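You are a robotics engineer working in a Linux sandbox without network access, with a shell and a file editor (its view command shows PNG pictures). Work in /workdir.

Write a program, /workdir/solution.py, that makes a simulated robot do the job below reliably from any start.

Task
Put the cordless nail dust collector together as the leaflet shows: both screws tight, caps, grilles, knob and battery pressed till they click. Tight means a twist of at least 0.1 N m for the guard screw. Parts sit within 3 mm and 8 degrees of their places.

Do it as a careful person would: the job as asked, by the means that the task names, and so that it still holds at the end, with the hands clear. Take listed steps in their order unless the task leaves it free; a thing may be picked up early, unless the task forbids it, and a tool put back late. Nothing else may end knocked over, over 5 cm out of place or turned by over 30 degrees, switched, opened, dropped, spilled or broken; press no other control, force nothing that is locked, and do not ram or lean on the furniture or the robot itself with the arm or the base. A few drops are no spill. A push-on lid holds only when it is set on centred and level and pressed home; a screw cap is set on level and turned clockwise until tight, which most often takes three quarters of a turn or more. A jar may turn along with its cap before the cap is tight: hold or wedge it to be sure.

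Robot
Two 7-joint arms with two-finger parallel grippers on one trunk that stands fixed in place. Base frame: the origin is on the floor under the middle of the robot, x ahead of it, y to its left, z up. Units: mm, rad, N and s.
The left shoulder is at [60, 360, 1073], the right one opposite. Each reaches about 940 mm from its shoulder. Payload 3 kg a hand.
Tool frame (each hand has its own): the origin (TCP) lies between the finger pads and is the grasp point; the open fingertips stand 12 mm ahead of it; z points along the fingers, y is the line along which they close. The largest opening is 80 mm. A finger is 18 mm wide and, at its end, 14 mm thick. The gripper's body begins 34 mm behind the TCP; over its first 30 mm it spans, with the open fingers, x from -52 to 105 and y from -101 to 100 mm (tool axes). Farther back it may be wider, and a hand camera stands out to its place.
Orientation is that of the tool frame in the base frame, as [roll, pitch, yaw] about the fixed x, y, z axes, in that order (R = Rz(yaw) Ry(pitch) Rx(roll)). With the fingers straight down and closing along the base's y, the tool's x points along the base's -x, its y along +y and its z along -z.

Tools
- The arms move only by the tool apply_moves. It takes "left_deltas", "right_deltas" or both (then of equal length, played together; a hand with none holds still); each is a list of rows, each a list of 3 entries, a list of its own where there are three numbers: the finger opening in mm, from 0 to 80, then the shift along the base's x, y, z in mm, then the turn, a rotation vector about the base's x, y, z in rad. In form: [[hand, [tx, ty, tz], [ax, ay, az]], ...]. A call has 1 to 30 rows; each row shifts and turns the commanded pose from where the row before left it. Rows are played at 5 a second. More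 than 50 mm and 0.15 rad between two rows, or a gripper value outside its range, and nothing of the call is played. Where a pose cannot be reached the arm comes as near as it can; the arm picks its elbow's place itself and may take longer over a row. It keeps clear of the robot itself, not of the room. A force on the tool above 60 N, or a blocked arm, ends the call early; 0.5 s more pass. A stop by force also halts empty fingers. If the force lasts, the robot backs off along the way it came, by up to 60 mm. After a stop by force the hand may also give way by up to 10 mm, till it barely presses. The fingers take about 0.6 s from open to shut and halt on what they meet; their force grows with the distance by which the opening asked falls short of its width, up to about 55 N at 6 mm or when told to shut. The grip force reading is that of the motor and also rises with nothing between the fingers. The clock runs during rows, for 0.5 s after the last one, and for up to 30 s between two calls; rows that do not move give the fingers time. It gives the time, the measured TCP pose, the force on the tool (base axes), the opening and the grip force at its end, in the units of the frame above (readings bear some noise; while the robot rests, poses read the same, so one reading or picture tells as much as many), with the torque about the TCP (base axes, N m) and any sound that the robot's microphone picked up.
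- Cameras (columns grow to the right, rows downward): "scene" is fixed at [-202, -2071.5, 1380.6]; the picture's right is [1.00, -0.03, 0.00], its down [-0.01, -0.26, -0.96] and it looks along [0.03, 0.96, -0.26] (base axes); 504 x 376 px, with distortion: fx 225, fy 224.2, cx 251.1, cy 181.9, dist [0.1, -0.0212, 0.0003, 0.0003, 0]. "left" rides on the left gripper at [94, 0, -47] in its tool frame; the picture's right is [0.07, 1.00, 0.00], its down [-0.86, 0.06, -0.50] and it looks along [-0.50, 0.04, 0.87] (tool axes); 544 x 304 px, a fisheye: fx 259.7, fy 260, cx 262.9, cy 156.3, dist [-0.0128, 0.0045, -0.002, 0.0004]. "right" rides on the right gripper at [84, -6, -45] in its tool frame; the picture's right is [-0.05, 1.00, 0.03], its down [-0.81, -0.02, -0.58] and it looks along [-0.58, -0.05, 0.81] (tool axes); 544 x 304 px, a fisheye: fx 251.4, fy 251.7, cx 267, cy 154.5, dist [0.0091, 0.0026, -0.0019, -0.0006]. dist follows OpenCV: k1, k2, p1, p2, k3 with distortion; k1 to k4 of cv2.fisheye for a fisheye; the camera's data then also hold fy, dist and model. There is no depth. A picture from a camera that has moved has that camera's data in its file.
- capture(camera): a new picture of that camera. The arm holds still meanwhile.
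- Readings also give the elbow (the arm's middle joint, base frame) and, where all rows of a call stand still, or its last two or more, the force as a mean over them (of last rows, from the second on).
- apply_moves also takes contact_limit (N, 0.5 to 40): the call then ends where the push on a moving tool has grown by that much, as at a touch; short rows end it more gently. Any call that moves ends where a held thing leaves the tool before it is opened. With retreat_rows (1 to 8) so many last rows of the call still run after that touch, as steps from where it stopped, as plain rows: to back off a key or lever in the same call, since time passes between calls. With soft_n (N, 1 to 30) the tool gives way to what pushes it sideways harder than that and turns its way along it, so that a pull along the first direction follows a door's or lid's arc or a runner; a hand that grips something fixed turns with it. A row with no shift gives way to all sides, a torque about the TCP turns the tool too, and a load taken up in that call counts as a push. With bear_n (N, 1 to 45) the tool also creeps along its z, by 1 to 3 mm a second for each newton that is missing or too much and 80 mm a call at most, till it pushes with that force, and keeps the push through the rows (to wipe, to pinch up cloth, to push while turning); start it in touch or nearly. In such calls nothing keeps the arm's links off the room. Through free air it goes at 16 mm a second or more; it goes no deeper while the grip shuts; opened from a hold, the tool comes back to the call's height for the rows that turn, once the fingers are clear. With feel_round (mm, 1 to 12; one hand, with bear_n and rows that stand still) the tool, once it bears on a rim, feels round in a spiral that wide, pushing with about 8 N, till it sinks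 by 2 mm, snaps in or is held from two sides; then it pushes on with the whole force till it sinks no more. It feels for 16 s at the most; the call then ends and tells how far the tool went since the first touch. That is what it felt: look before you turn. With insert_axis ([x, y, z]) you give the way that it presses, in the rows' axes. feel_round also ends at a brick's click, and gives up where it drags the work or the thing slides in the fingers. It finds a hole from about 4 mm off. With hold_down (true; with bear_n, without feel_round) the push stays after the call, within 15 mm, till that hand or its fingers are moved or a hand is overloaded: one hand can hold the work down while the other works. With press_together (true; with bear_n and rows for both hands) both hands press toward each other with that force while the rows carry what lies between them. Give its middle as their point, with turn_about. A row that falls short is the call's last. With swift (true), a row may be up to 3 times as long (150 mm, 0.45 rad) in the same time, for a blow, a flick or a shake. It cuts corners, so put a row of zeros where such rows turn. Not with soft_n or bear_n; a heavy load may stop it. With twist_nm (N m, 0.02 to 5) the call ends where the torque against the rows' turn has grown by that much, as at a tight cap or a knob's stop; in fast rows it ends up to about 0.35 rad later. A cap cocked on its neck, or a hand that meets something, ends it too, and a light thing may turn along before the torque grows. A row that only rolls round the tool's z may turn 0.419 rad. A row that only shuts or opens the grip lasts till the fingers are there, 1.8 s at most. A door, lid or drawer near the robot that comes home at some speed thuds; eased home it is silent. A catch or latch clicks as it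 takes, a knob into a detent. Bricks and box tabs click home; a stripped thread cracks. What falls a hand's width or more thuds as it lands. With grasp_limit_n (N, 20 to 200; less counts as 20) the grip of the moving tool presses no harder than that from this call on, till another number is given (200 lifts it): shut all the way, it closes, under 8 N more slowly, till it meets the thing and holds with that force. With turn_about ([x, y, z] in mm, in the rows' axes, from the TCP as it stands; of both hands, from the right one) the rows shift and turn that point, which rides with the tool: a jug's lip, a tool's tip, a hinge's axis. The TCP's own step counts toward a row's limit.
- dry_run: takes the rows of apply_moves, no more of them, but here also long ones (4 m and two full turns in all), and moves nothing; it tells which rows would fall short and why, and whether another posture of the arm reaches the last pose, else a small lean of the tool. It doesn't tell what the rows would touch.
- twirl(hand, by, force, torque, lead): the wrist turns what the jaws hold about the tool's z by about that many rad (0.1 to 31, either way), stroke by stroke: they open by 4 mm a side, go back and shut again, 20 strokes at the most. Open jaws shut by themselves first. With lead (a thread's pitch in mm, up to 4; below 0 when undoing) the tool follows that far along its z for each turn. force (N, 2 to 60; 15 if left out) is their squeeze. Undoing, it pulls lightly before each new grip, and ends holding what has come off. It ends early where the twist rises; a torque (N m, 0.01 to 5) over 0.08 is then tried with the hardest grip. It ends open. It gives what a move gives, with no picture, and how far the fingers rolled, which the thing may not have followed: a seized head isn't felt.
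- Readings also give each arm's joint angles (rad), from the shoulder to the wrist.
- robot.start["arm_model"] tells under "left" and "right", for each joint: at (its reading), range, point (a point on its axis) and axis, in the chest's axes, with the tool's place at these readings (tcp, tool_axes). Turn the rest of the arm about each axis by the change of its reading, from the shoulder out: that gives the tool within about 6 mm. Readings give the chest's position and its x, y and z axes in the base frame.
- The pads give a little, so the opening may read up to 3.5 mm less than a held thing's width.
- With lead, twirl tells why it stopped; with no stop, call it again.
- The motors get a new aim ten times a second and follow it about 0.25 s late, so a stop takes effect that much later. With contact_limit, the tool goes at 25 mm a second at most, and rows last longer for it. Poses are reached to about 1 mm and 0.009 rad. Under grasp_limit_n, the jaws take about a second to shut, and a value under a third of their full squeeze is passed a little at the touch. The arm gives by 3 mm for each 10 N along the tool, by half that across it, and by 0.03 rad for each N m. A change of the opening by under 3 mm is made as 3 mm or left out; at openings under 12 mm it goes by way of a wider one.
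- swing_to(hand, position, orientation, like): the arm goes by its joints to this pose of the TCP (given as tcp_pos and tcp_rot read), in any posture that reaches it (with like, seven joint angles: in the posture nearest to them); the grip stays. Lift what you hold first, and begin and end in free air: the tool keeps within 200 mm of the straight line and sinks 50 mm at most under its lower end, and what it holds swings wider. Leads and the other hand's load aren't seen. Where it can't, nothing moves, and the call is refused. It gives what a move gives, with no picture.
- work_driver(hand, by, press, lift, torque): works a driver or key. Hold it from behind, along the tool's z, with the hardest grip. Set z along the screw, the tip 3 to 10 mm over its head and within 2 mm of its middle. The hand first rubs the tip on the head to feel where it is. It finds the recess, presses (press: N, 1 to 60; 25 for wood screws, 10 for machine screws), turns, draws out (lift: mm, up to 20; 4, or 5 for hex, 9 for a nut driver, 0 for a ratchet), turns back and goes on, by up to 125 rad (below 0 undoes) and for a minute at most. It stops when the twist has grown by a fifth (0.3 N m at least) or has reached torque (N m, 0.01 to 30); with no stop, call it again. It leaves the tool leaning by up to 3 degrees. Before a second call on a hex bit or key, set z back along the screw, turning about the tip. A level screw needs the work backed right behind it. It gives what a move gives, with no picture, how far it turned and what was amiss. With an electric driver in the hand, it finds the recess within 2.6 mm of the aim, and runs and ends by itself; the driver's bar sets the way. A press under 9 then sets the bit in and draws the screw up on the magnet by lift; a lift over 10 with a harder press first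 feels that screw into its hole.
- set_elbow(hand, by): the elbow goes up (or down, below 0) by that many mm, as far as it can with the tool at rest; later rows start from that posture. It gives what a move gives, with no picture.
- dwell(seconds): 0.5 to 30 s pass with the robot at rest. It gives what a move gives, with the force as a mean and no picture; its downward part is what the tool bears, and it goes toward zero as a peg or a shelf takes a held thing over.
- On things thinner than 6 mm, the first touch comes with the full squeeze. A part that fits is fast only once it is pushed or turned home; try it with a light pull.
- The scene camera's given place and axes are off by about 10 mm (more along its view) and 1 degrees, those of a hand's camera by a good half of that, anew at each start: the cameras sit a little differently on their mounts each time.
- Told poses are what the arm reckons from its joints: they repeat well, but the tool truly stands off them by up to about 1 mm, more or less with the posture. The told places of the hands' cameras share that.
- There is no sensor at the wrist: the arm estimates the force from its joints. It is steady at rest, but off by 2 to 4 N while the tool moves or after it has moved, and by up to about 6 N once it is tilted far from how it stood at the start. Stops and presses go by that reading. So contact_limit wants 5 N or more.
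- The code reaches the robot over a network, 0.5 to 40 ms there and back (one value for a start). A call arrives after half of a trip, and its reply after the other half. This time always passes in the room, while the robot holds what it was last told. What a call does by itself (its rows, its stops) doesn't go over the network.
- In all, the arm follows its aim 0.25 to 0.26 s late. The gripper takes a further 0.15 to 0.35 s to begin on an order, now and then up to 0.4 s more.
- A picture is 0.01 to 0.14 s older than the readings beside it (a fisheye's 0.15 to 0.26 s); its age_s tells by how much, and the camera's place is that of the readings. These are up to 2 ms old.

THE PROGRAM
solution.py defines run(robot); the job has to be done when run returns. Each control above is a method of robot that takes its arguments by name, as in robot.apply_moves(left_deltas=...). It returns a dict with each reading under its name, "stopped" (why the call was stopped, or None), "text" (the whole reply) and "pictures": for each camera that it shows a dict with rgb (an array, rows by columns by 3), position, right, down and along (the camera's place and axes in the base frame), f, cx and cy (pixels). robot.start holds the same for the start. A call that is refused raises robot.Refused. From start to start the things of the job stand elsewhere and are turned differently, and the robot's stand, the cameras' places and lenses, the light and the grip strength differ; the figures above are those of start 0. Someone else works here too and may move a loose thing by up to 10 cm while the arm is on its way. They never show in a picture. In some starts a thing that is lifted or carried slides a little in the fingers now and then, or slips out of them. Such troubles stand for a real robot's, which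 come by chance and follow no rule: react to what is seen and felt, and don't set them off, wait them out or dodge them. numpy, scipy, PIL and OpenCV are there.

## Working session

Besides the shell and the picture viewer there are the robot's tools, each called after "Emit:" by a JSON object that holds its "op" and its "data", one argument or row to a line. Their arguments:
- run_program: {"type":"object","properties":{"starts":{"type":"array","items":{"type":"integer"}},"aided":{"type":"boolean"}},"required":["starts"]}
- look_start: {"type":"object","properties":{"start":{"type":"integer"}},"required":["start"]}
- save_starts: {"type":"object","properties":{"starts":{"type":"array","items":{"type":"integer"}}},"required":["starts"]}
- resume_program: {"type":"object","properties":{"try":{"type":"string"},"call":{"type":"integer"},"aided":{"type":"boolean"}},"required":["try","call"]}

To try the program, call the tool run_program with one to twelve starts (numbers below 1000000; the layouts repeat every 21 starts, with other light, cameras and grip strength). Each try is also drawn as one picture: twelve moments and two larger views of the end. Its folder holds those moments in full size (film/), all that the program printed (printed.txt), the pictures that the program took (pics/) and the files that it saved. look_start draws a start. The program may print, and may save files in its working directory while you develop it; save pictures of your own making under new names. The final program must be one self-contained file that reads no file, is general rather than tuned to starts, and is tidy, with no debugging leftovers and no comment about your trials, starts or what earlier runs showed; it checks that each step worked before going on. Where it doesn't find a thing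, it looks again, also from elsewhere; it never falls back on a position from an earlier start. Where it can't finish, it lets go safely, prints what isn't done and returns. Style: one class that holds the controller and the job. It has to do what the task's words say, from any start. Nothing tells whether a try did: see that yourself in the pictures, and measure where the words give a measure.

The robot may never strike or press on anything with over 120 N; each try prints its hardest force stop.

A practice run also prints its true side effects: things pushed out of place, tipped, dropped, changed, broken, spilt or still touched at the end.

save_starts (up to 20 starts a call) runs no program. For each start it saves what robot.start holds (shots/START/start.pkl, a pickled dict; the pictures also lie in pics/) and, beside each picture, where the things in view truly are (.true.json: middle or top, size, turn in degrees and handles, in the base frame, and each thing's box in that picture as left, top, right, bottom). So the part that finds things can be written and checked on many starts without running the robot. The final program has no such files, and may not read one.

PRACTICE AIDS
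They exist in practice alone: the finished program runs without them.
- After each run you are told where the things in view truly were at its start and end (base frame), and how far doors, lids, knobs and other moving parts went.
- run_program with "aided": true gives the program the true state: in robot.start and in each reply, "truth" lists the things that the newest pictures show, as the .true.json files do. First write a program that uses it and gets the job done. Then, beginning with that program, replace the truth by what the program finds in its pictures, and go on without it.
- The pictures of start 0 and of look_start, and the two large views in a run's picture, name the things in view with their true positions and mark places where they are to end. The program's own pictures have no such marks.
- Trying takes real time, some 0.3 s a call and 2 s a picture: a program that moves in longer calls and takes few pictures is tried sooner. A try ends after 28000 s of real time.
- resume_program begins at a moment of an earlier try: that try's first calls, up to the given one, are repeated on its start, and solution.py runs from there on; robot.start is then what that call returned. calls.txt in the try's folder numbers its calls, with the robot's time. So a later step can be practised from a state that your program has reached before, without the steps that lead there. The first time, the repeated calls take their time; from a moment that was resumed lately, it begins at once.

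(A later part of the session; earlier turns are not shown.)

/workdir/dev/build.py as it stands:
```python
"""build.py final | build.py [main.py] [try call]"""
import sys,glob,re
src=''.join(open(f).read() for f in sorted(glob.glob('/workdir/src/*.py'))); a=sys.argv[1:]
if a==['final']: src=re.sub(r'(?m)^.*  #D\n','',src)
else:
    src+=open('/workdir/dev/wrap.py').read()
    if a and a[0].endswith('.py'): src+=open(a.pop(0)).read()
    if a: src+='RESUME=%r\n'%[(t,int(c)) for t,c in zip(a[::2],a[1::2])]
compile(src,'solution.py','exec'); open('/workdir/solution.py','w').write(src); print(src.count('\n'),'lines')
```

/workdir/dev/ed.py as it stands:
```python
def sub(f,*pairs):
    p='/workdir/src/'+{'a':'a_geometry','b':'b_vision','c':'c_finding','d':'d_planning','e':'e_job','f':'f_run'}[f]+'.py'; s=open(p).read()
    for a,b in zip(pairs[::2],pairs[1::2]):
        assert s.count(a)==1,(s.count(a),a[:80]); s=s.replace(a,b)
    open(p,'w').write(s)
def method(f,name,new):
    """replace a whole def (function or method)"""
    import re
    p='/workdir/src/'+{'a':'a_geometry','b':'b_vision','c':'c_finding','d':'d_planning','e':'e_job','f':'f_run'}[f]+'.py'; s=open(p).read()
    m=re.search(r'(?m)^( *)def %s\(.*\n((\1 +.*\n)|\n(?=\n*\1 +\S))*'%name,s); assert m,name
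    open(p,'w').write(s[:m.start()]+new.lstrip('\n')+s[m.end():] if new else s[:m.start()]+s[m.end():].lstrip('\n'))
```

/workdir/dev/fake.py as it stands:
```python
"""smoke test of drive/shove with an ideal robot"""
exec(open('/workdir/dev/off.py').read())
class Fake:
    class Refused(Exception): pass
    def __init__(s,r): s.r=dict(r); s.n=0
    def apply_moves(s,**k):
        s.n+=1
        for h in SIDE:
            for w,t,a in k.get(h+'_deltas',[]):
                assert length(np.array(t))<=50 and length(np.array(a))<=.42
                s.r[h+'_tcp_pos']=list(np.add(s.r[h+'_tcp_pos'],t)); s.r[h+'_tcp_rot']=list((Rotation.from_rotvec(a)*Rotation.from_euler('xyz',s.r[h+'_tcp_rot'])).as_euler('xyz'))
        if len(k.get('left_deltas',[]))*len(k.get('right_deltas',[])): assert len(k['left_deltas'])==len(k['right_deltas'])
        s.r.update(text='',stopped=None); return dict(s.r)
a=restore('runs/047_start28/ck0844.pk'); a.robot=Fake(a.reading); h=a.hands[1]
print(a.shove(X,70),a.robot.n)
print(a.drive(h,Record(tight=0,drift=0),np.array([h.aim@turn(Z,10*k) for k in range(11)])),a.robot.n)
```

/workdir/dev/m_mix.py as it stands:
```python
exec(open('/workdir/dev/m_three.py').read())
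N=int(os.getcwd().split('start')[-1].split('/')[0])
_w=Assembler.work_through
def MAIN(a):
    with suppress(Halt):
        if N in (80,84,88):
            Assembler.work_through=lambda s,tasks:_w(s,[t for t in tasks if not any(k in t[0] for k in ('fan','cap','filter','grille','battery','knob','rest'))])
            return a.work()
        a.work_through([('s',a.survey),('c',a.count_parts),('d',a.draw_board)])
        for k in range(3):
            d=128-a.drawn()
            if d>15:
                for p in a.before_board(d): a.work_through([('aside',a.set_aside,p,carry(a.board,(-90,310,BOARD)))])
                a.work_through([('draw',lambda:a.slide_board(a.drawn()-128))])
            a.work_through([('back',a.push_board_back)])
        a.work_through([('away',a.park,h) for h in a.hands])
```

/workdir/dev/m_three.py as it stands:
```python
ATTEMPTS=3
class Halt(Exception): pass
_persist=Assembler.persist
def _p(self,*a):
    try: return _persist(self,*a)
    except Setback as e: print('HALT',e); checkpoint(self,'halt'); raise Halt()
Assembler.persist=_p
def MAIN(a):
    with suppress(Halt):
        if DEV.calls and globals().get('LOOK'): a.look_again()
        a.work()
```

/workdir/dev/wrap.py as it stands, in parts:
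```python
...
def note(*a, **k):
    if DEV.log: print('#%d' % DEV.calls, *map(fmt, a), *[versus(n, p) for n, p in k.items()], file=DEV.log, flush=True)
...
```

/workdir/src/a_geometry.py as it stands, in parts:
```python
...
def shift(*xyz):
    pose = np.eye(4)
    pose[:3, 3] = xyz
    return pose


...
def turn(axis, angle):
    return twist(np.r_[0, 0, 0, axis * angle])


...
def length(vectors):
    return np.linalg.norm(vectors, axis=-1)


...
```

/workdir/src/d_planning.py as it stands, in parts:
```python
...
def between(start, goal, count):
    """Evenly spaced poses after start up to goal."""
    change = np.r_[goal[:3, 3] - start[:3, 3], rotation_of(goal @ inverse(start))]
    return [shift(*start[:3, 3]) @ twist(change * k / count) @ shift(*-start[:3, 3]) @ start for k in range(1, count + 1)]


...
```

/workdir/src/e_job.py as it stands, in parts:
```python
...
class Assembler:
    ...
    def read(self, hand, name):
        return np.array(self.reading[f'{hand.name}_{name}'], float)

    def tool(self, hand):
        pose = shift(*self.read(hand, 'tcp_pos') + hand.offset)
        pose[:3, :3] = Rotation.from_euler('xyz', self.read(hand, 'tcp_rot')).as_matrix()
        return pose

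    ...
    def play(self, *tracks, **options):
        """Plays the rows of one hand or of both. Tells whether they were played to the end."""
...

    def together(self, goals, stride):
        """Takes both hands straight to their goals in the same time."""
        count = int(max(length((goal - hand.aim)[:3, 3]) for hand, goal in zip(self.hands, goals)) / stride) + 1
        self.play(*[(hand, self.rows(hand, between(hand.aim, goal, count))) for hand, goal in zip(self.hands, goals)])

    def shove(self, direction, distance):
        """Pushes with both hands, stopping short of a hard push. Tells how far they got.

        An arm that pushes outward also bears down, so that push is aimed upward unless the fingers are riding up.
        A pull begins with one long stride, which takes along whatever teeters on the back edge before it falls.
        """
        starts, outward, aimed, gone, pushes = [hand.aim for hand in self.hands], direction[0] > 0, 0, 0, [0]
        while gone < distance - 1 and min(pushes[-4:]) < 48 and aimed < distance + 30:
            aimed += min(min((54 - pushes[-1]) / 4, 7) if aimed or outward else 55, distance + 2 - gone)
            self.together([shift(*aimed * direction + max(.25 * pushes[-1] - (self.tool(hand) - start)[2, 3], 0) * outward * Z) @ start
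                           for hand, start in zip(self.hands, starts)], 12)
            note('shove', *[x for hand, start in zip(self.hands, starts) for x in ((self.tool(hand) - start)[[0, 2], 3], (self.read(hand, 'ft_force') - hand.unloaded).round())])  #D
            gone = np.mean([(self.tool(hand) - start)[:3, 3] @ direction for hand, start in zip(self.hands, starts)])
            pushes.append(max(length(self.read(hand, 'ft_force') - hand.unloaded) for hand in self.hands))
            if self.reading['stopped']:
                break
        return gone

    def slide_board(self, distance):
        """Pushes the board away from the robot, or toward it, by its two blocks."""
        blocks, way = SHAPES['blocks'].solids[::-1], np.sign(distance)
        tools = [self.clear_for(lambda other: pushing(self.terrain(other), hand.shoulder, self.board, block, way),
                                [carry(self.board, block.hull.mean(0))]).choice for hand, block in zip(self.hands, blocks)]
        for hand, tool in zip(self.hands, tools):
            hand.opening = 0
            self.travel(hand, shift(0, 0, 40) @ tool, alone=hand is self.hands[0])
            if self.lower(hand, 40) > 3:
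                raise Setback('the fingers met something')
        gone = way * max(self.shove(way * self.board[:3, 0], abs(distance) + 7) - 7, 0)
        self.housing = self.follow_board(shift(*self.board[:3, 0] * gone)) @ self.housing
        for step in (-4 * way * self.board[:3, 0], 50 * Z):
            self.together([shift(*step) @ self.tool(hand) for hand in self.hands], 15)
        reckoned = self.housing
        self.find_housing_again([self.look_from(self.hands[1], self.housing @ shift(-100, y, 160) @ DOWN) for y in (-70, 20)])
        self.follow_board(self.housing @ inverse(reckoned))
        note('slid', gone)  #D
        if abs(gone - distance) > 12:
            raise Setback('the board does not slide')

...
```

```bash
cd /workdir && for r in 055_start28 050_start28; do echo $r; sed -n '/===== push the board back/,$p' runs/$r/log.txt | grep -E " l n1 " | head -24 | sed -E 's/.*t[0-9]+\/[0-9]+ \[ *([0-9.]+) +[-0-9.]+ +([0-9.]+) *\] F \[ *([-0-9]+)\. +[-0-9.]+ +([-0-9]+)\. *\].*/\1,\2:\3,\4/' | tr '\n' ' '; echo; done; echo; grep -l "board does not slide" runs/0[3-6]*/log.txt; echo "pushes:"; grep -l "===== push the board back" runs/05[0-9]*/log.txt runs/060*/log.txt | xargs grep -l " slid " | wc -l;  grep -l "===== push the board back" runs/04[2-7]*/log.txt | xargs grep -l " slid " | wc -l; sed -n '/===== push the board back/,$p' runs/047_start28/log.txt | head -8 | cut -c1-150
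```

```text
055_start28

050_start28
521.,745.8:2,-0 523.2,745.6:-9,1 523.3,745.7:-26,-1 532.6,746.5:-16,-8 532.7,746.5:-33,-1 543.2,748.7:-13,-11 543.3,749.1:-35,7 552.3,749.3:-16,-10 552.5,749.4:-35,4 562.3,750.9:-14,-10 562.4,751.:-34,9 562.6,751.1:-37,-2 571.9,751.2:-18,-4 572.,751.2:-41,12 581.,751.5:-20,-3 581.1,751.5:-42,14 588.2,751.7:-21,-4 

runs/037_start6/log.txt
runs/047_start28/log.txt
runs/048_start28/log.txt
runs/049_start28/log.txt
runs/051_start52/log.txt
runs/060_start83/log.txt
runs/061_start28/log.txt
runs/061_start83/log.txt
pushes:
32
23
#844 ===== push the board back
  845 l n17 t1628/2887 [518.1 229.9 784.8] F [ 3. -2. -1.] M0.03 w0.0/34 
  846 l n9 t1630/2889 [518.5 229.7 745.3] F [ 1. -0.  0.] M-0.01 w0.0/34 conta=8 
  847 r n12 t1633/2891 [ 582.6 -284.3  784.7] F [-1.  1. -0.] M0.03 w0.0/39 
  848 r n9 t1635/2893 [ 583.2 -284.4  744.6] F [-0.  1.  1.] M0.09 w0.0/39 conta=8 
  849 l n19 t1637/2898 [527.  230.2 745.3] F [-6.  1.  3.] M-0.10 w0.0/35 conta=40 TOUCH8
  850 l n17 t1639/2905 [527.  229.9 744.8] F [-5.  2.  1.] M-0.09 w0.0/35 conta=40 TOUCH6
  851 l n1 t1640/2906 [524.4 230.3 744.6] F [ 1.  0. -1.] M-0.16 w0.0/34 
```

```bash
cd /workdir && python3 - <<'E'
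exec(open('/workdir/dev/ed.py').read())
method('e','together','''
    def together(self, stages, stride, **options):
        """Takes both hands straight to each pair of goals in turn."""
        tracks = [(hand, []) for hand in self.hands]
        for goals in stages:
            count = int(max(length((goal - hand.aim)[:3, 3]) for hand, goal in zip(self.hands, goals)) / stride) + 1
            for (hand, rows), goal in zip(tracks, goals):
                rows += self.rows(hand, between(hand.aim, goal, count))
        self.play(*tracks, **options)
''')
method('e','shove','''
    def shove(self, direction, distance):
        """Pushes with both hands: one long stride, then short ones that stop short of a hard push. Tells how far they got.

        An arm that pushes outward also bears down, so that push is aimed a little upward.
        A pull begins briskly, which takes along whatever teeters on the back edge before it falls.
        """
        starts, outward, pushes = np.array([hand.aim for hand in self.hands]), direction[0] > 0, []

        def goals(reach, rise=0):
            return shift(*reach * direction + rise * outward * Z) @ starts

        if outward:
            self.together([goals(9), goals(19, 5.5), goals(distance + 5, 5.5)], 6, contact_limit=40)
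        else:
            self.together([goals(min(55, distance + 2))], 12)
        while True:
            poses = [[hand.aim for hand in self.hands], [self.tool(hand) for hand in self.hands]]
            aimed, gone = ((poses - starts)[..., :3, 3] @ direction).mean(1)
            overloaded = pushes and self.reading['stopped']
            pushes.append(max(length(self.read(hand, 'ft_force') - hand.unloaded) for hand in self.hands))
            note('shove', *[x for hand, start in zip(self.hands, starts) for x in ((self.tool(hand) - start)[[0, 2], 3], (self.read(hand, 'ft_force') - hand.unloaded).round())])  #D
            if overloaded or gone > distance - 1 - 2 * outward or min(pushes[-4:]) > 48 or aimed > distance + 30 or len(pushes) > 60:
                return gone
            self.together([goals(aimed + min((54 - pushes[-1]) / 4, 7, distance + 2 - gone), .25 * pushes[-1])], 12)
''')
sub('e',"overloaded = pushes and self.reading['stopped']","overloaded = len(pushes) and self.reading['stopped']",
"self.together([shift(*step) @ self.tool(hand) for hand in self.hands], 15)","self.together([[shift(*step) @ self.tool(hand) for hand in self.hands]], 15)")
E
sed -i 's/print(a.shove(X,70),a.robot.n)/print(a.shove(X,70),a.robot.n,a.shove(-X,100),a.robot.n)/' dev/fake.py; python3 dev/fake.py && sed -i 's/if N in (80,84,88)/if N in ()/' dev/m_mix.py && python3 dev/build.py dev/m_mix.py
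```

```text
74.82058750000039 1 101.9794124999998 9
None 42
2181 lines
```

Emit:
{"op": "run_program", "data": {
  "starts": [83,28,52,49],
  "aided": true
}}

```text
start 83: the program ran to its end; ended at 379 s after 157 calls; force stops 0; side effects: none; picture: runs/062_start83/film.png
truly, at the start (base frame, mm): fan guard middle [846.0, 268.0, 749.0], turned -95.0 degrees; fan wheel middle [721.0, 360.0, 746.0], turned 143.0 degrees; filter cartridge middle [861.0, -244.0, 747.0], turned -84.0 degrees; fan wheel middle [672.0, 190.0, 746.0], turned 52.0 degrees; filter cartridge middle [847.0, -346.0, 747.0], turned 42.0 degrees; wrist rest middle [609.0, 49.0, 754.0], turned 86.0 degrees; hub cap middle [560.0, 42.0, 730.0], turned -137.0 degrees; filter grille middle [832.0, -479.0, 743.0], turned 142.0 degrees; hub cap middle [531.0, 248.0, 730.0], turned 80.0 degrees; guard screw middle [551.0, -28.0, 729.0], turned -169.0 degrees; filter grille middle [728.0, -453.0, 743.0], turned 162.0 degrees; speed knob middle [876.0, -120.0, 745.0], turned -24.0 degrees; battery pack middle [736.0, -344.0, 747.0], turned -78.0 degrees; dust collector housing middle [746.0, -53.0, 764.0], turned -87.0 degrees; dust collector board middle [741.0, -53.0, 739.0], turned -87.0 degrees; cross screwdriver middle [642.0, -349.0, 752.0], turned -87.0 degrees
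truly, at the end (base frame, mm): fan guard middle [825.0, 273.0, 749.0], turned -94.0 degrees; fan wheel middle [699.0, 362.0, 746.0], turned 145.0 degrees; filter cartridge middle [852.0, -238.0, 747.0], turned -83.0 degrees; fan wheel middle [653.0, 191.0, 746.0], turned 53.0 degrees; filter cartridge middle [840.0, -341.0, 747.0], turned 44.0 degrees; wrist rest middle [603.0, 49.0, 753.0], turned 88.0 degrees; hub cap middle [678.0, -386.0, 742.0], turned 18.0 degrees; filter grille middle [828.0, -474.0, 743.0], turned 143.0 degrees; hub cap middle [631.0, -468.0, 745.0], turned 155.0 degrees; guard screw middle [757.0, 341.0, 741.0], turned -39.0 degrees; filter grille middle [723.0, -450.0, 743.0], turned 163.0 degrees; speed knob middle [864.0, -115.0, 745.0], turned -23.0 degrees; battery pack middle [729.0, -341.0, 747.0], turned -76.0 degrees; dust collector housing middle [732.0, -50.0, 764.0], turned -85.0 degrees; dust collector board middle [727.0, -50.0, 739.0], turned -86.0 degrees; cross screwdriver middle [636.0, -349.0, 752.0], turned -85.0 degrees
sim 379 real 663 cpu 120 calls 157 rss 323

start 28: the program ran to its end; ended at 290 s after 132 calls; force stops 0; side effects: none; picture: runs/062_start28/film.png
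truly, at the start (base frame, mm): fan guard middle [829.0, 283.0, 742.0], turned 128.0 degrees; fan wheel middle [688.0, 317.0, 739.0], turned -173.0 degrees; filter cartridge middle [838.0, -253.0, 740.0], turned -109.0 degrees; fan wheel middle [707.0, 224.0, 739.0], turned 7.0 degrees; filter cartridge middle [812.0, -385.0, 740.0], turned -34.0 degrees; wrist rest middle [552.0, 250.0, 741.0], turned 102.0 degrees; hub cap middle [599.0, -27.0, 735.0], turned -106.0 degrees; guard screw middle [587.0, -90.0, 734.0], turned 50.0 degrees; filter grille middle [813.0, -481.0, 735.0], turned -85.0 degrees; hub cap middle [702.0, 88.0, 735.0], turned 120.0 degrees; filter grille middle [692.0, -457.0, 735.0], turned -8.0 degrees; speed knob middle [641.0, -392.0, 738.0], turned 106.0 degrees; battery pack middle [584.0, -210.0, 740.0], turned -180.0 degrees; cross screwdriver middle [602.0, -369.0, 745.0], turned -90.0 degrees; dust collector housing middle [723.0, -80.0, 756.0], turned -90.0 degrees; dust collector board middle [718.0, -80.0, 732.0], turned -90.0 degrees
truly, at the end (base frame, mm): fan guard middle [824.0, 284.0, 742.0], turned 128.0 degrees; fan wheel middle [683.0, 318.0, 739.0], turned -173.0 degrees; filter cartridge middle [833.0, -252.0, 740.0], turned -109.0 degrees; fan wheel middle [702.0, 225.0, 739.0], turned 7.0 degrees; filter cartridge middle [808.0, -384.0, 740.0], turned -34.0 degrees; wrist rest middle [782.0, 137.0, 745.0], turned -15.0 degrees; hub cap middle [594.0, -26.0, 735.0], turned -106.0 degrees; guard screw middle [582.0, -89.0, 734.0], turned 50.0 degrees; filter grille middle [809.0, -480.0, 735.0], turned -85.0 degrees; hub cap middle [697.0, 89.0, 735.0], turned 120.0 degrees; filter grille middle [688.0, -456.0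, 735.0], turned -7.0 degrees; speed knob middle [637.0, -391.0, 738.0], turned 107.0 degrees; battery pack middle [579.0, -210.0, 740.0], turned -180.0 degrees; dust collector housing middle [718.0, -78.0, 756.0], turned -90.0 degrees; dust collector board middle [713.0, -78.0, 732.0], turned -90.0 degrees; cross screwdriver middle [598.0, -368.0, 745.0], turned -90.0 degrees
sim 290 real 572 cpu 94 calls 132 rss 337

start 52: the program ran to its end; ended at 478 s after 193 calls; force stops 3, the hardest at 60 N; side effects: none; picture: runs/062_start52/film.png
truly, at the start (base frame, mm): fan guard middle [864.0, 234.0, 748.0], turned -2.0 degrees; fan wheel middle [589.0, 34.0, 745.0], turned -23.0 degrees; filter cartridge middle [838.0, -265.0, 745.0], turned -94.0 degrees; fan wheel middle [567.0, 305.0, 745.0], turned 55.0 degrees; filter cartridge middle [689.0, -484.0, 745.0], turned -94.0 degrees; wrist rest middle [691.0, 294.0, 753.0], turned 52.0 degrees; hub cap middle [617.0, 124.0, 741.0], turned 72.0 degrees; filter grille middle [871.0, -483.0, 741.0], turned 105.0 degrees; hub cap middle [767.0, 87.0, 741.0], turned -16.0 degrees; guard screw middle [601.0, -121.0, 740.0], turned -59.0 degrees; filter grille middle [581.0, -184.0, 741.0], turned -81.0 degrees; speed knob middle [740.0, -288.0, 744.0], turned 114.0 degrees; battery pack middle [691.0, -383.0, 746.0], turned 0.0 degrees; dust collector housing middle [744.0, -89.0, 762.0], turned -88.0 degrees; dust collector board middle [739.0, -89.0, 738.0], turned -88.0 degrees; cross screwdriver middle [633.0, -382.0, 751.0], turned -88.0 degrees
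truly, at the end (base frame, mm): fan guard middle [795.0, 229.0, 748.0], turned -3.0 degrees; fan wheel middle [516.0, 34.0, 745.0], turned -24.0 degrees; filter cartridge middle [761.0, -269.0, 745.0], turned -95.0 degrees; fan wheel middle [500.0, 305.0, 745.0], turned 54.0 degrees; filter cartridge middle [610.0, -486.0, 745.0], turned -94.0 degrees; wrist rest middle [628.0, 287.0, 751.0], turned 50.0 degrees; hub cap middle [546.0, 124.0, 741.0], turned 70.0 degrees; filter grille middle [791.0, -487.0, 741.0], turned 105.0 degrees; hub cap middle [695.0, 84.0, 741.0], turned -17.0 degrees; guard screw middle [525.0, -123.0, 740.0], turned -101.0 degrees; filter grille middle [505.0, -184.0, 741.0], turned -82.0 degrees; speed knob middle [662.0, -291.0, 744.0], turned 113.0 degrees; battery pack middle [612.0, -385.0, 746.0], turned -1.0 degrees; dust collector housing middle [668.0, -92.0, 762.0], turned -89.0 degrees; dust collector board middle [663.0, -92.0, 738.0], turned -89.0 degrees; cross screwdriver middle [552.0, -383.0, 751.0], turned -88.0 degrees
HALT the board does not slide
sim 478 real 796 cpu 199 calls 193 rss 328

start 49: the program ran to its end; ended at 408 s after 167 calls; force stops 1, the hardest at 60 N; side effects: none; picture: runs/062_start49/film.png
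truly, at the start (base frame, mm): fan guard middle [829.0, 283.0, 742.0], turned 128.0 degrees; fan wheel middle [688.0, 317.0, 739.0], turned -173.0 degrees; filter cartridge middle [838.0, -253.0, 740.0], turned -109.0 degrees; fan wheel middle [707.0, 224.0, 739.0], turned 7.0 degrees; filter cartridge middle [812.0, -385.0, 740.0], turned -34.0 degrees; wrist rest middle [552.0, 250.0, 741.0], turned 101.0 degrees; hub cap middle [599.0, -27.0, 735.0], turned -106.0 degrees; guard screw middle [588.0, -90.0, 734.0], turned 50.0 degrees; filter grille middle [813.0, -481.0, 735.0], turned -85.0 degrees; hub cap middle [702.0, 88.0, 735.0], turned 120.0 degrees; filter grille middle [692.0, -457.0, 735.0], turned -8.0 degrees; speed knob middle [641.0, -392.0, 738.0], turned 106.0 degrees; battery pack middle [584.0, -210.0, 740.0], turned -180.0 degrees; cross screwdriver middle [602.0, -369.0, 745.0], turned -90.0 degrees; dust collector housing middle [723.0, -80.0, 756.0], turned -90.0 degrees; dust collector board middle [718.0, -80.0, 732.0], turned -90.0 degrees
truly, at the end (base frame, mm): fan guard middle [814.0, 289.0, 742.0], turned 131.0 degrees; fan wheel middle [671.0, 317.0, 739.0], turned -170.0 degrees; filter cartridge middle [847.0, -246.0, 740.0], turned -106.0 degrees; fan wheel middle [695.0, 224.0, 739.0], turned 10.0 degrees; filter cartridge middle [827.0, -379.0, 740.0], turned -32.0 degrees; wrist rest middle [779.0, 135.0, 746.0], turned 167.0 degrees; hub cap middle [599.0, -31.0, 735.0], turned -103.0 degrees; guard screw middle [591.0, -94.0, 734.0], turned 53.0 degrees; filter grille middle [832.0, -475.0, 735.0], turned -82.0 degrees; hub cap middle [696.0, 88.0, 735.0], turned 122.0 degrees; guard screw middle [852.0, -119.0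, 734.0], turned 56.0 degrees; filter grille middle [710.0, -456.0, 735.0], turned -5.0 degrees; speed knob middle [657.0, -394.0, 738.0], turned 109.0 degrees; battery pack middle [591.0, -215.0, 740.0], turned -177.0 degrees; dust collector housing middle [725.0, -78.0, 756.0], turned -88.0 degrees; dust collector board middle [720.0, -78.0, 732.0], turned -88.0 degrees
sim 408 real 737 cpu 158 calls 167 rss 337
```

```bash
cd /workdir && python3 dev/build.py final > /dev/null; cp dev/final_061.py solution.py; for s in 52 49 83; do echo "== $s"; grep -E "shove|=====|slid |SETB|conta=40|passed its" runs/062_start$s/log.txt | sed -n '/===== back/,/===== draw/p' | sed -E 's/ +/ /g; s/\. / /g; s/\.\]/]/g; s/shove //; s/.*(conta=40.*)/\1/; s/.*(\(.* hand\)).*passed its.*/STOP \1/' | cut -c1-70 | paste - - | head -48; done
```

```text
== 52
#78 ===== back	conta=40 TOUCH6
#84 [ 8.2 -0.5] [-4 0 2] [8.6 0.2] [-6 -0 1]	#85 [ 8.2 -0.6] [-19 2 1] [8.7 0.1] [-23 -2 3]
#86 [ 8.3 -0.5] [-37 2 -3] [8.7 0.2] [-38 -1 -1]	#87 [18.7 3.1] [-19 1 -10] [17.1 2.1] [-25 -0 -9]
#88 [18.9 3.2] [-38 3 2] [17.2 2.2] [-47 -0 4]	#89 [28.1 5.2] [-16 -2 -10] [26 3.5] [-23 -1 -11]
#90 [28.2 5.3] [-37 3 10] [26.1 3.5] [-45 -3 8]	#91 [36.5 5.6] [-22 -2 -6] [35.3 4 ] [-24 -1 -6]
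#92 [36.6 5.6] [-42 2 9] [35.4 4 ] [-47 -3 9]	#93 [52.9 11.7] [ 0 -0 -0] [43.6 4.3] [-26 0 -7]
STOP (left hand)	#94 [58.2 8 ] [-0 -1 0] [43.6 3.9] [-7 1 1]
#101 slid 43.89	#101 SETBACK the board does not slide
conta=40 |TOUCH6	#137 [9.1 0.2] [-6 -1 1] [ 8.5 -0.1] [-6 0 1]
#138 [ 9 -0] [-20 1 3] [ 8.6 -0.2] [-22 -2 3]	#139 [9.1 0.1] [-36 0 -2] [ 8.6 -0.1] [-39 -4 1]
STOP (right hand)	#140 [14.8 0.2] [-0 -1 -2] [14.9 0.6] [-1 0 -1]
#147 slid 7.86	#147 SETBACK the board does not slide
conta=40 |TOUCH6	#183 [8.7 0.1] [-6 2 1] [ 8.6 -0.1] [-6 -0 1]
#184 [ 8.7 -0.1] [-23 4 3] [ 8.6 -0.3] [-23 3 1]	#185 [8.8 0.1] [-36 3 -3] [ 8.7 -0.2] [-39 2 -1]
STOP (right hand)	#186 [16.2 0.8] [-2 0 1] [14.7 0.3] [-1 2 -0]
#193 slid 8.48	#193 SETBACK the board does not slide
#193 ===== halt	
== 49
#92 ===== back	conta=40 TOUCH10
#98 [32.4 3.8] [-1 0 -1] [36.3 4.2] [-1 2 -2]	#99 [41.6 2.4] [-2 0 -1] [41.8 2.3] [-2 1 -1]
#100 [41.5 0.9] [-17 0 1] [43 1.2] [-14 1 0]	#101 [49.6 2.8] [-13 1 -1] [48.9 2.3] [-14 3 -4]
#102 [50 3.8] [-30 4 6] [49 2.4] [-33 1 3]	#103 [61.4 5.8] [-13 -1 -5] [61.4 6 ] [-14 2 -5]
#104 [61.5 5.5] [-34 1 9] [61.4 5.2] [-35 2 10]	#105 [79.3 11.1] [1 1 0] [72.7 7 ] [-17 2 -3]
#106 [85.1 8.2] [-1 1 3] [72.8 6.9] [-41 2 14]	#107 [88.6 13.2] [1 2 1] [72.9 7 ] [-41 2 0]
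#108 [92 12.1] [2 2 0] [73.3 7 ] [-49 1 5]	#109 [93.9 13.6] [1 2 0] [85.9 8.3] [-19 3 -4]
#110 [100.6 8.4] [-0 2 6] [86 5.5] [-40 0 13]	#111 [103.3 11.9] [1 1 1] [86.2 5.5] [-42 1 2]
#112 [106.7 12.3] [1 0 0] [98.5 6 ] [-21 -2 -5]	#113 [113.2 8.4] [-0 1 2] [98.7 6 ] [-44 -3 12]
#114 [115.3 13.3] [ 1 1 -2] [98.9 6.1] [-44 -3 1]	#115 [118.3 12 ] [ 0 1 -2] [109.7 6.1] [-18 -5 -9]
STOP (left hand)	#116 [124.3 8.4] [2 1 2] [109.8 6.1] [-8 0 4]
#123 slid 110.07	#123 SETBACK the board does not slide
conta=40 	#159 [37.8 5 ] [-26 -2 7] [39.7 4 ] [-21 -5 2]
#160 [46.2 5.1] [-18 -1 4] [47 4.4] [-17 -3 0]	#167 slid 39.60
#167 ===== away	
== 83
#128 ===== back	conta=40 TOUCH11
#134 [40.8 4.5] [ 1 -1 -1] [37.9 4.3] [-1 0 -1]	#135 [45.6 1.5] [-2 -0 0] [45 1.8] [-8 1 2]
#136 [45.7 1.2] [-18 -1 0] [45.2 1.9] [-24 -2 5]	#137 [53.7 3.2] [-16 -2 -4] [53.8 2.2] [-17 -1 -5]
#138 [63.9 3.6] [-8 -1 -0] [62.5 2.9] [-14 0 -1]	#139 [64 3.7] [-27 -3 7] [62.6 2.9] [-35 -2 6]
#140 [72 5.4] [-13 -4 -6] [72.6 3.6] [-16 0 -9]	#141 [81.6 4.9] [-6 -1 -0] [80.4 4.2] [-16 0 1]
#142 [81.8 4.8] [-26 1 9] [80.5 4.3] [-36 -1 7]	#143 [90.5 5.8] [-12 -2 -6] [90.2 4.9] [-18 -2 -7]
#144 [96.4 5.7] [-21 -0 7] [96.7 4.9] [-23 -2 3]	#145 [107.3 5.8] [-8 -1 1] [106.2 5.6] [-19 -2 1]
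#146 [107.4 5.8] [-25 -1 8] [106.3 5.7] [-38 -4 10]	#147 [121.8 11.8] [ 5 -1 -0] [115.4 5.7] [-18 -1 -5]
#148 [127 8.1] [-4 -0 6] [115.5 5.8] [-43 -4 12]	#149 [130.9 12.6] [ 0 -1 1] [125.4 5.9] [-15 1 -7]
#150 [136.8 8.3] [-3 -2 6] [125.6 5.9] [-45 -1 15]	#157 slid 124.41
#157 ===== away	
```

```bash
cd /workdir && for s in 52 28 49 83; do echo "== $s"; grep -E "shove|=====|slid |SETB|conta=40|passed its" runs/062_start$s/log.txt | sed '/===== back/,$d' | grep -v "=====" | sed -E 's/ +/ /g; s/\. / /g; s/\.\]/]/g; s/shove //; s/.*(conta=40.*)/\1/' | cut -c1-70 | paste - - | head -7; done; grep -E "shove|=====|slid |SETB|conta=40|passed its" runs/062_start28/log.txt | sed -n '/===== back/,$p' | sed -E 's/ +/ /g; s/\. / /g; s/\.\]/]/g; s/shove //; s/.*(conta=40.*)/\1/' | cut -c1-70 | paste - - | head -12
```

```text
== 52
#49 [-46.2 0.9] [22 -1 -8] [-48.1 0.1] [25 2 -6]	#50 [-52.8 1.1] [23 -1 -8] [-54.6 0.5] [24 4 -8]
#51 [-59.5 0.9] [23 -0 -7] [-61.1 0.6] [24 3 -8]	#52 [-67.9 1.4] [20 1 -5] [-68.9 1 ] [22 3 -5]
#53 [-75.2 1.5] [20 -2 -6] [-75.3 1.2] [23 3 -6]	#54 [-75.3 1.6] [26 -1 -5] [-75.4 1.2] [32 3 -8]
#55 [-80.6 2 ] [23 2 -3] [-83.3 1.5] [22 2 -6]	#62 slid -74.98
#68 [-46.3 0.5] [23 -1 -6] [-46.8 0 ] [23 3 -8]	#69 [-54.2 0.5] [19 -2 -3] [-55.2 0.2] [20 2 -6]
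#70 [-59.7 0.9] [24 -1 -4] [-60.8 0.6] [24 2 -8]	#71 [-61 1] [28 -1 -5] [-62.1 0.8] [27 2 -9]
#78 slid -54.58	
== 28
#65 [-47.7 0.3] [23 -1 -8] [-48.7 0.5] [20 -0 -7]	#66 [-55.8 0.5] [15 2 -4] [-55.2 1.2] [19 -1 -4]
#67 [-61.7 0.9] [18 1 -3] [-63.7 1.2] [15 -1 -1]	#68 [-69.9 1.1] [14 2 -2] [-69 1.7] [18 -0 -1]
#69 [-75.8 1.4] [21 -1 -6] [-75.8 2.1] [20 -1 -4]	#70 [-75.8 1.4] [26 2 -6] [-75.8 2.1] [26 -2 -5]
#71 [-82.3 1.5] [18 1 -5] [-82.2 2.1] [20 -1 -3]	#78 slid -75.25
#84 [-46.4 -0 ] [22 0 -7] [-47.6 0.3] [22 0 -8]	#85 [-58.9 0.2] [ 8 0 -3] [-53.3 0.6] [27 3 -7]
#86 [-61.4 0.1] [18 1 -6] [-61.2 0.5] [20 1 -5]	#93 slid -54.30
== 49
#64 [-48.4 1.7] [16 -2 -2] [-50.5 1.4] [16 2 -5]	#65 [-55.1 2 ] [19 -2 -4] [-54.7 2.2] [22 2 -6]
#66 [-62 2.3] [18 0 -2] [-64.2 2.4] [14 -0 -1]	#67 [-69.8 2.8] [17 -1 -1] [-69.7 3 ] [19 -0 -3]
#68 [-75.6 2.8] [18 -1 -1] [-76.2 3.5] [21 2 -2]	#69 [-75.7 2.8] [24 -2 -3] [-76.3 3.5] [30 2 -5]
#70 [-79.6 3.5] [21 -2 0] [-83.9 3.4] [15 -0 -2]	#77 slid -74.74
#83 [-47.6 1.2] [19 -1 -4] [-47.4 1.9] [19 2 -4]	#84 [-57 1.5] [12 -2 -0] [-54.6 2.4] [21 2 -3]
#85 [-61.3 2.7] [20 0 0] [-63 2.5] [14 -0 -0]	#92 slid -55.19
== 83
#97 [-51 0.9] [11 1 -0] [-49 0.8] [20 -1 -5]	#98 [-56.6 1.1] [14 2 -2] [-55.5 1.1] [21 -1 -5]
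#99 [-64 1.6] [11 3 -0] [-63.7 1.7] [16 -1 -4]	#100 [-70.2 1.6] [15 1 -1] [-69.9 1.6] [18 -2 -6]
#101 [-77.1 2.2] [14 2 -1] [-77.1 2 ] [18 -1 -3]	#102 [-84.5 2.5] [12 3 -0] [-83.6 2.3] [18 -1 -3]
#103 [-91 2.6] [14 1 1] [-91.7 2.7] [16 -1 -2]	#104 [-98.2 2.7] [14 2 2] [-96.3 2.9] [19 -1 -2]
#105 [-105.1 2.5] [12 1 3] [-104.8 3.2] [16 -1 0]	#106 [-112.2 2.7] [12 2 2] [-110.6 3.3] [21 -0 -2]
#107 [-119.7 2.8] [12 2 2] [-118 3.5] [20 0 -2]	#114 slid -112.04
#120 [-21.6 1.1] [15 2 -3] [-21.4 1.4] [20 1 -4]	#121 [-27.3 1.7] [12 4 -2] [-26.2 1.6] [21 1 -6]
#93 ===== back	conta=40 TOUCH7
#99 [ 9.6 -0.7] [ 1 -1 1] [9.6 0.1] [ 1 -0 1]	#100 [16.8 0.6] [-0 -1 1] [15.7 0.1] [-3 -1 2]
#101 [16.9 0.6] [-18 -1 6] [15.8 0.2] [-23 -2 8]	#102 [17 0.7] [-30 -2 -2] [15.9 0.3] [-35 0 -2]
#103 [27.4 2.9] [-16 -4 -12] [27 1] [-17 -0 -12]	#104 [27.5 3 ] [-36 0 6] [27.1 1 ] [-40 -0 3]
#105 [38.2 3.5] [-16 -1 -10] [38.6 1.9] [-15 -0 -11]	#106 [38.3 3.6] [-36 2 8] [38.7 1.9] [-36 -1 6]
#107 [47.6 3.6] [-21 -1 -6] [48.7 2.4] [-20 0 -7]	#108 [47.7 3.6] [-40 -0 7] [48.8 2.4] [-40 0 6]
#109 [59.1 4.2] [-20 -1 -6] [59.8 2.7] [-16 -1 -9]	#110 [59.2 4.2] [-39 2 10] [59.9 2.7] [-39 -1 7]
#111 [69.1 4.5] [-19 1 -4] [69.7 3.7] [-19 -0 -5]	#112 [69.2 4.5] [-39 5 12] [69.8 3.7] [-41 -1 11]
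#113 [79.3 4.8] [-20 1 -5] [79.9 3.9] [-19 1 -7]	#114 [79.4 4.9] [-40 3 12] [80 3.9] [-41 0 10]
#115 [89 5.6] [-22 -1 -3] [90.9 4.6] [-19 -1 2]	#116 [89.2 5.6] [-41 1 13] [91.1 4.6] [-36 0 10]
#117 [89.4 5.7] [-43 1 3] [91.2 4.7] [-40 1 0]	#118 [101.5 5.6] [-18 -0 -4] [102.3 5.2] [-19 1 -6]
#119 [101.7 5.7] [-41 4 15] [102.4 5.2] [-42 -0 12]	#120 [101.8 5.7] [-41 3 4] [102.6 5.2] [-47 1 4]
```

```bash
cd /workdir && ls src dev | head -100 && diff <(python3 dev/build.py final >/dev/null; cat solution.py) dev/final_061.py; cp dev/final_061.py solution.py
```

```text
dev:
a.txt
b.txt
base.py
build.py
cmp.py
collect1.py
dry1.txt
ed.py
endcheck.py
fake.py
final_053.py
final_054.py
final_058.py
final_061.py
geo.py
lastpics.py
layouts.pk
lg.sh
lst.py
lst2.py
lst3.py
m_collect.py
m_drag.py
m_drv.py
m_mix.py
m_once.py
m_only.py
m_stress.py
m_three.py
meas.py
mont.py
off.py
off_old.py
par.sh
pk.py
screws.pk
sm.sh
stock1.pk
stock1000.pk
stock1001.pk
stock1002.pk
stock1003.pk
stock1004.pk
stock1005.pk
stock1006.pk
stock1007.pk
stock1008.pk
stock1009.pk
stock1010.pk
stock1011.pk
stock1012.pk
stock1013.pk
stock1014.pk
stock1015.pk
stock1016.pk
stock1017.pk
stock1018.pk
stock1019.pk
stock1020.pk
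stock1021.pk
stock1022.pk
stock1023.pk
stock1024.pk
stock1025.pk
stock1026.pk
stock1027.pk
stock1028.pk
stock1029.pk
stock1030.pk
stock1031.pk
stock1032.pk
stock1033.pk
stock1034.pk
stock1035.pk
stock1036.pk
stock1037.pk
stock1038.pk
stock1039.pk
stock1040.pk
stock1041.pk
stock1042.pk
stock1043.pk
stock1044.pk
stock1045.pk
stock1046.pk
stock1047.pk
stock1048.pk
stock1049.pk
stock1050.pk
stock1051.pk
stock1052.pk
stock1053.pk
stock1054.pk
stock1055.pk
stock1056.pk
stock1057.pk
stock1058.pk
stock1059.pk
stock1060.pk
1482,1483c1482
<                     self.parts.append(Record(kind=kind, pose=settled(kind, pose, self.board),
<                                              fitted=None, missed=False, tight=0, drift=0))
---
>                     self.parts.append(Record(kind=kind, pose=settled(kind, pose, self.board), fitted=None, missed=False, tight=0))
1853c1852
<     def drive(self, hand, screw, stroke):
---
>     def drive(self, hand, stroke):
1856,1857c1855
<         The screw is tight once it comes up firm, or is stiff at the end of two strokes. The torque reading
<         drifts with the arm's posture; where the drift made the screw seem firm, the next stroke goes further.
---
>         Tells 1 if the screw came up firm, and one half if it only was stiff at the end of the stroke.
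1867c1865
<             firm = np.mean(torques[-3:]) - np.convolve(torques[-18:], [.25] * 4, 'valid').min() > FIRM + screw.drift
---
>             firm = np.mean(torques[-3:]) - np.convolve(torques[-18:], [.25] * 4, 'valid').min() > FIRM
1874,1877c1872
<         if np.mean(torques[-3:]) - np.mean(free) > TIGHT:
<             screw.tight += 1 if firm else .5
<         elif firm:
<             screw.drift = min(screw.drift + .13, .4)
---
>         return (1 if firm else .5) * (np.mean(torques[-3:]) - np.mean(free) > TIGHT)
1890c1885
<                         self.drive(hand, screw, self.aim_driver(hand, screw, bearing))
---
>                         screw.tight += self.drive(hand, self.aim_driver(hand, screw, bearing))
1917,1924c1912,1915
<     def together(self, stages, stride, **options):
<         """Takes both hands straight to each pair of goals in turn."""
<         tracks = [(hand, []) for hand in self.hands]
<         for goals in stages:
<             count = int(max(length((goal - hand.aim)[:3, 3]) for hand, goal in zip(self.hands, goals)) / stride) + 1
<             for (hand, rows), goal in zip(tracks, goals):
<                 rows += self.rows(hand, between(hand.aim, goal, count))
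<         self.play(*tracks, **options)
---
>     def together(self, goals, stride):
>         """Takes both hands straight to their goals in the same time."""
>         count = int(max(length((goal - hand.aim)[:3, 3]) for hand, goal in zip(self.hands, goals)) / stride) + 1
>         self.play(*[(hand, self.rows(hand, between(hand.aim, goal, count))) for hand, goal in zip(self.hands, goals)])
1927c1918
<         """Pushes with both hands: one long stride, then short ones that stop short of a hard push. Tells how far they got.
---
>         """Pushes with both hands, stopping short of a hard push. Tells how far they got.
1929,1930c1920,1921
<         An arm that pushes outward also bears down, so that push is aimed a little upward.
<         A pull begins briskly, which takes along whatever teeters on the back edge before it falls.
---
>         An arm that pushes outward also bears down, so that push is aimed a little upward. A pull begins with
>         one long stride, which takes along whatever teeters on the back edge before it falls.
1932,1944c1923,1927
<         starts, outward, pushes = np.array([hand.aim for hand in self.hands]), direction[0] > 0, []
< 
<         def goals(reach, rise=0):
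<             return shift(*reach * direction + rise * outward * Z) @ starts
< 
<         if outward:
<             self.together([goals(9), goals(19, 5.5), goals(distance + 5, 5.5)], 6, contact_limit=40)
<         else:
<             self.together([goals(min(55, distance + 2))], 12)
<         while True:
<             poses = [[hand.aim for hand in self.hands], [self.tool(hand) for hand in self.hands]]
<             aimed, gone = ((poses - starts)[..., :3, 3] @ direction).mean(1)
<             overloaded = len(pushes) and self.reading['stopped']
---
>         starts, outward, aimed, gone, pushes = [hand.aim for hand in self.hands], direction[0] > 0, 0, 0, [0]
>         while gone < distance - 1 and min(pushes[-4:]) < 48 and aimed < distance + 30:
>             aimed += min(min((54 - pushes[-1]) / 4, 7) if aimed or outward else 55, distance + 2 - gone)
>             self.together(shift(*aimed * direction + .25 * pushes[-1] * outward * Z) @ starts, 12)
>             gone = np.mean([(self.tool(hand) - start)[:3, 3] @ direction for hand, start in zip(self.hands, starts)])
1946,1948c1929,1931
<             if overloaded or gone > distance - 1 - 2 * outward or min(pushes[-4:]) > 48 or aimed > distance + 30 or len(pushes) > 60:
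<                 return gone
<             self.together([goals(aimed + min((54 - pushes[-1]) / 4, 7, distance + 2 - gone), .25 * pushes[-1])], 12)
---
>             if self.reading['stopped']:
>                 break
>         return gone
1963c1946
<             self.together([[shift(*step) @ self.tool(hand) for hand in self.hands]], 15)
---
>             self.together([shift(*step) @ self.tool(hand) for hand in self.hands], 15)
```

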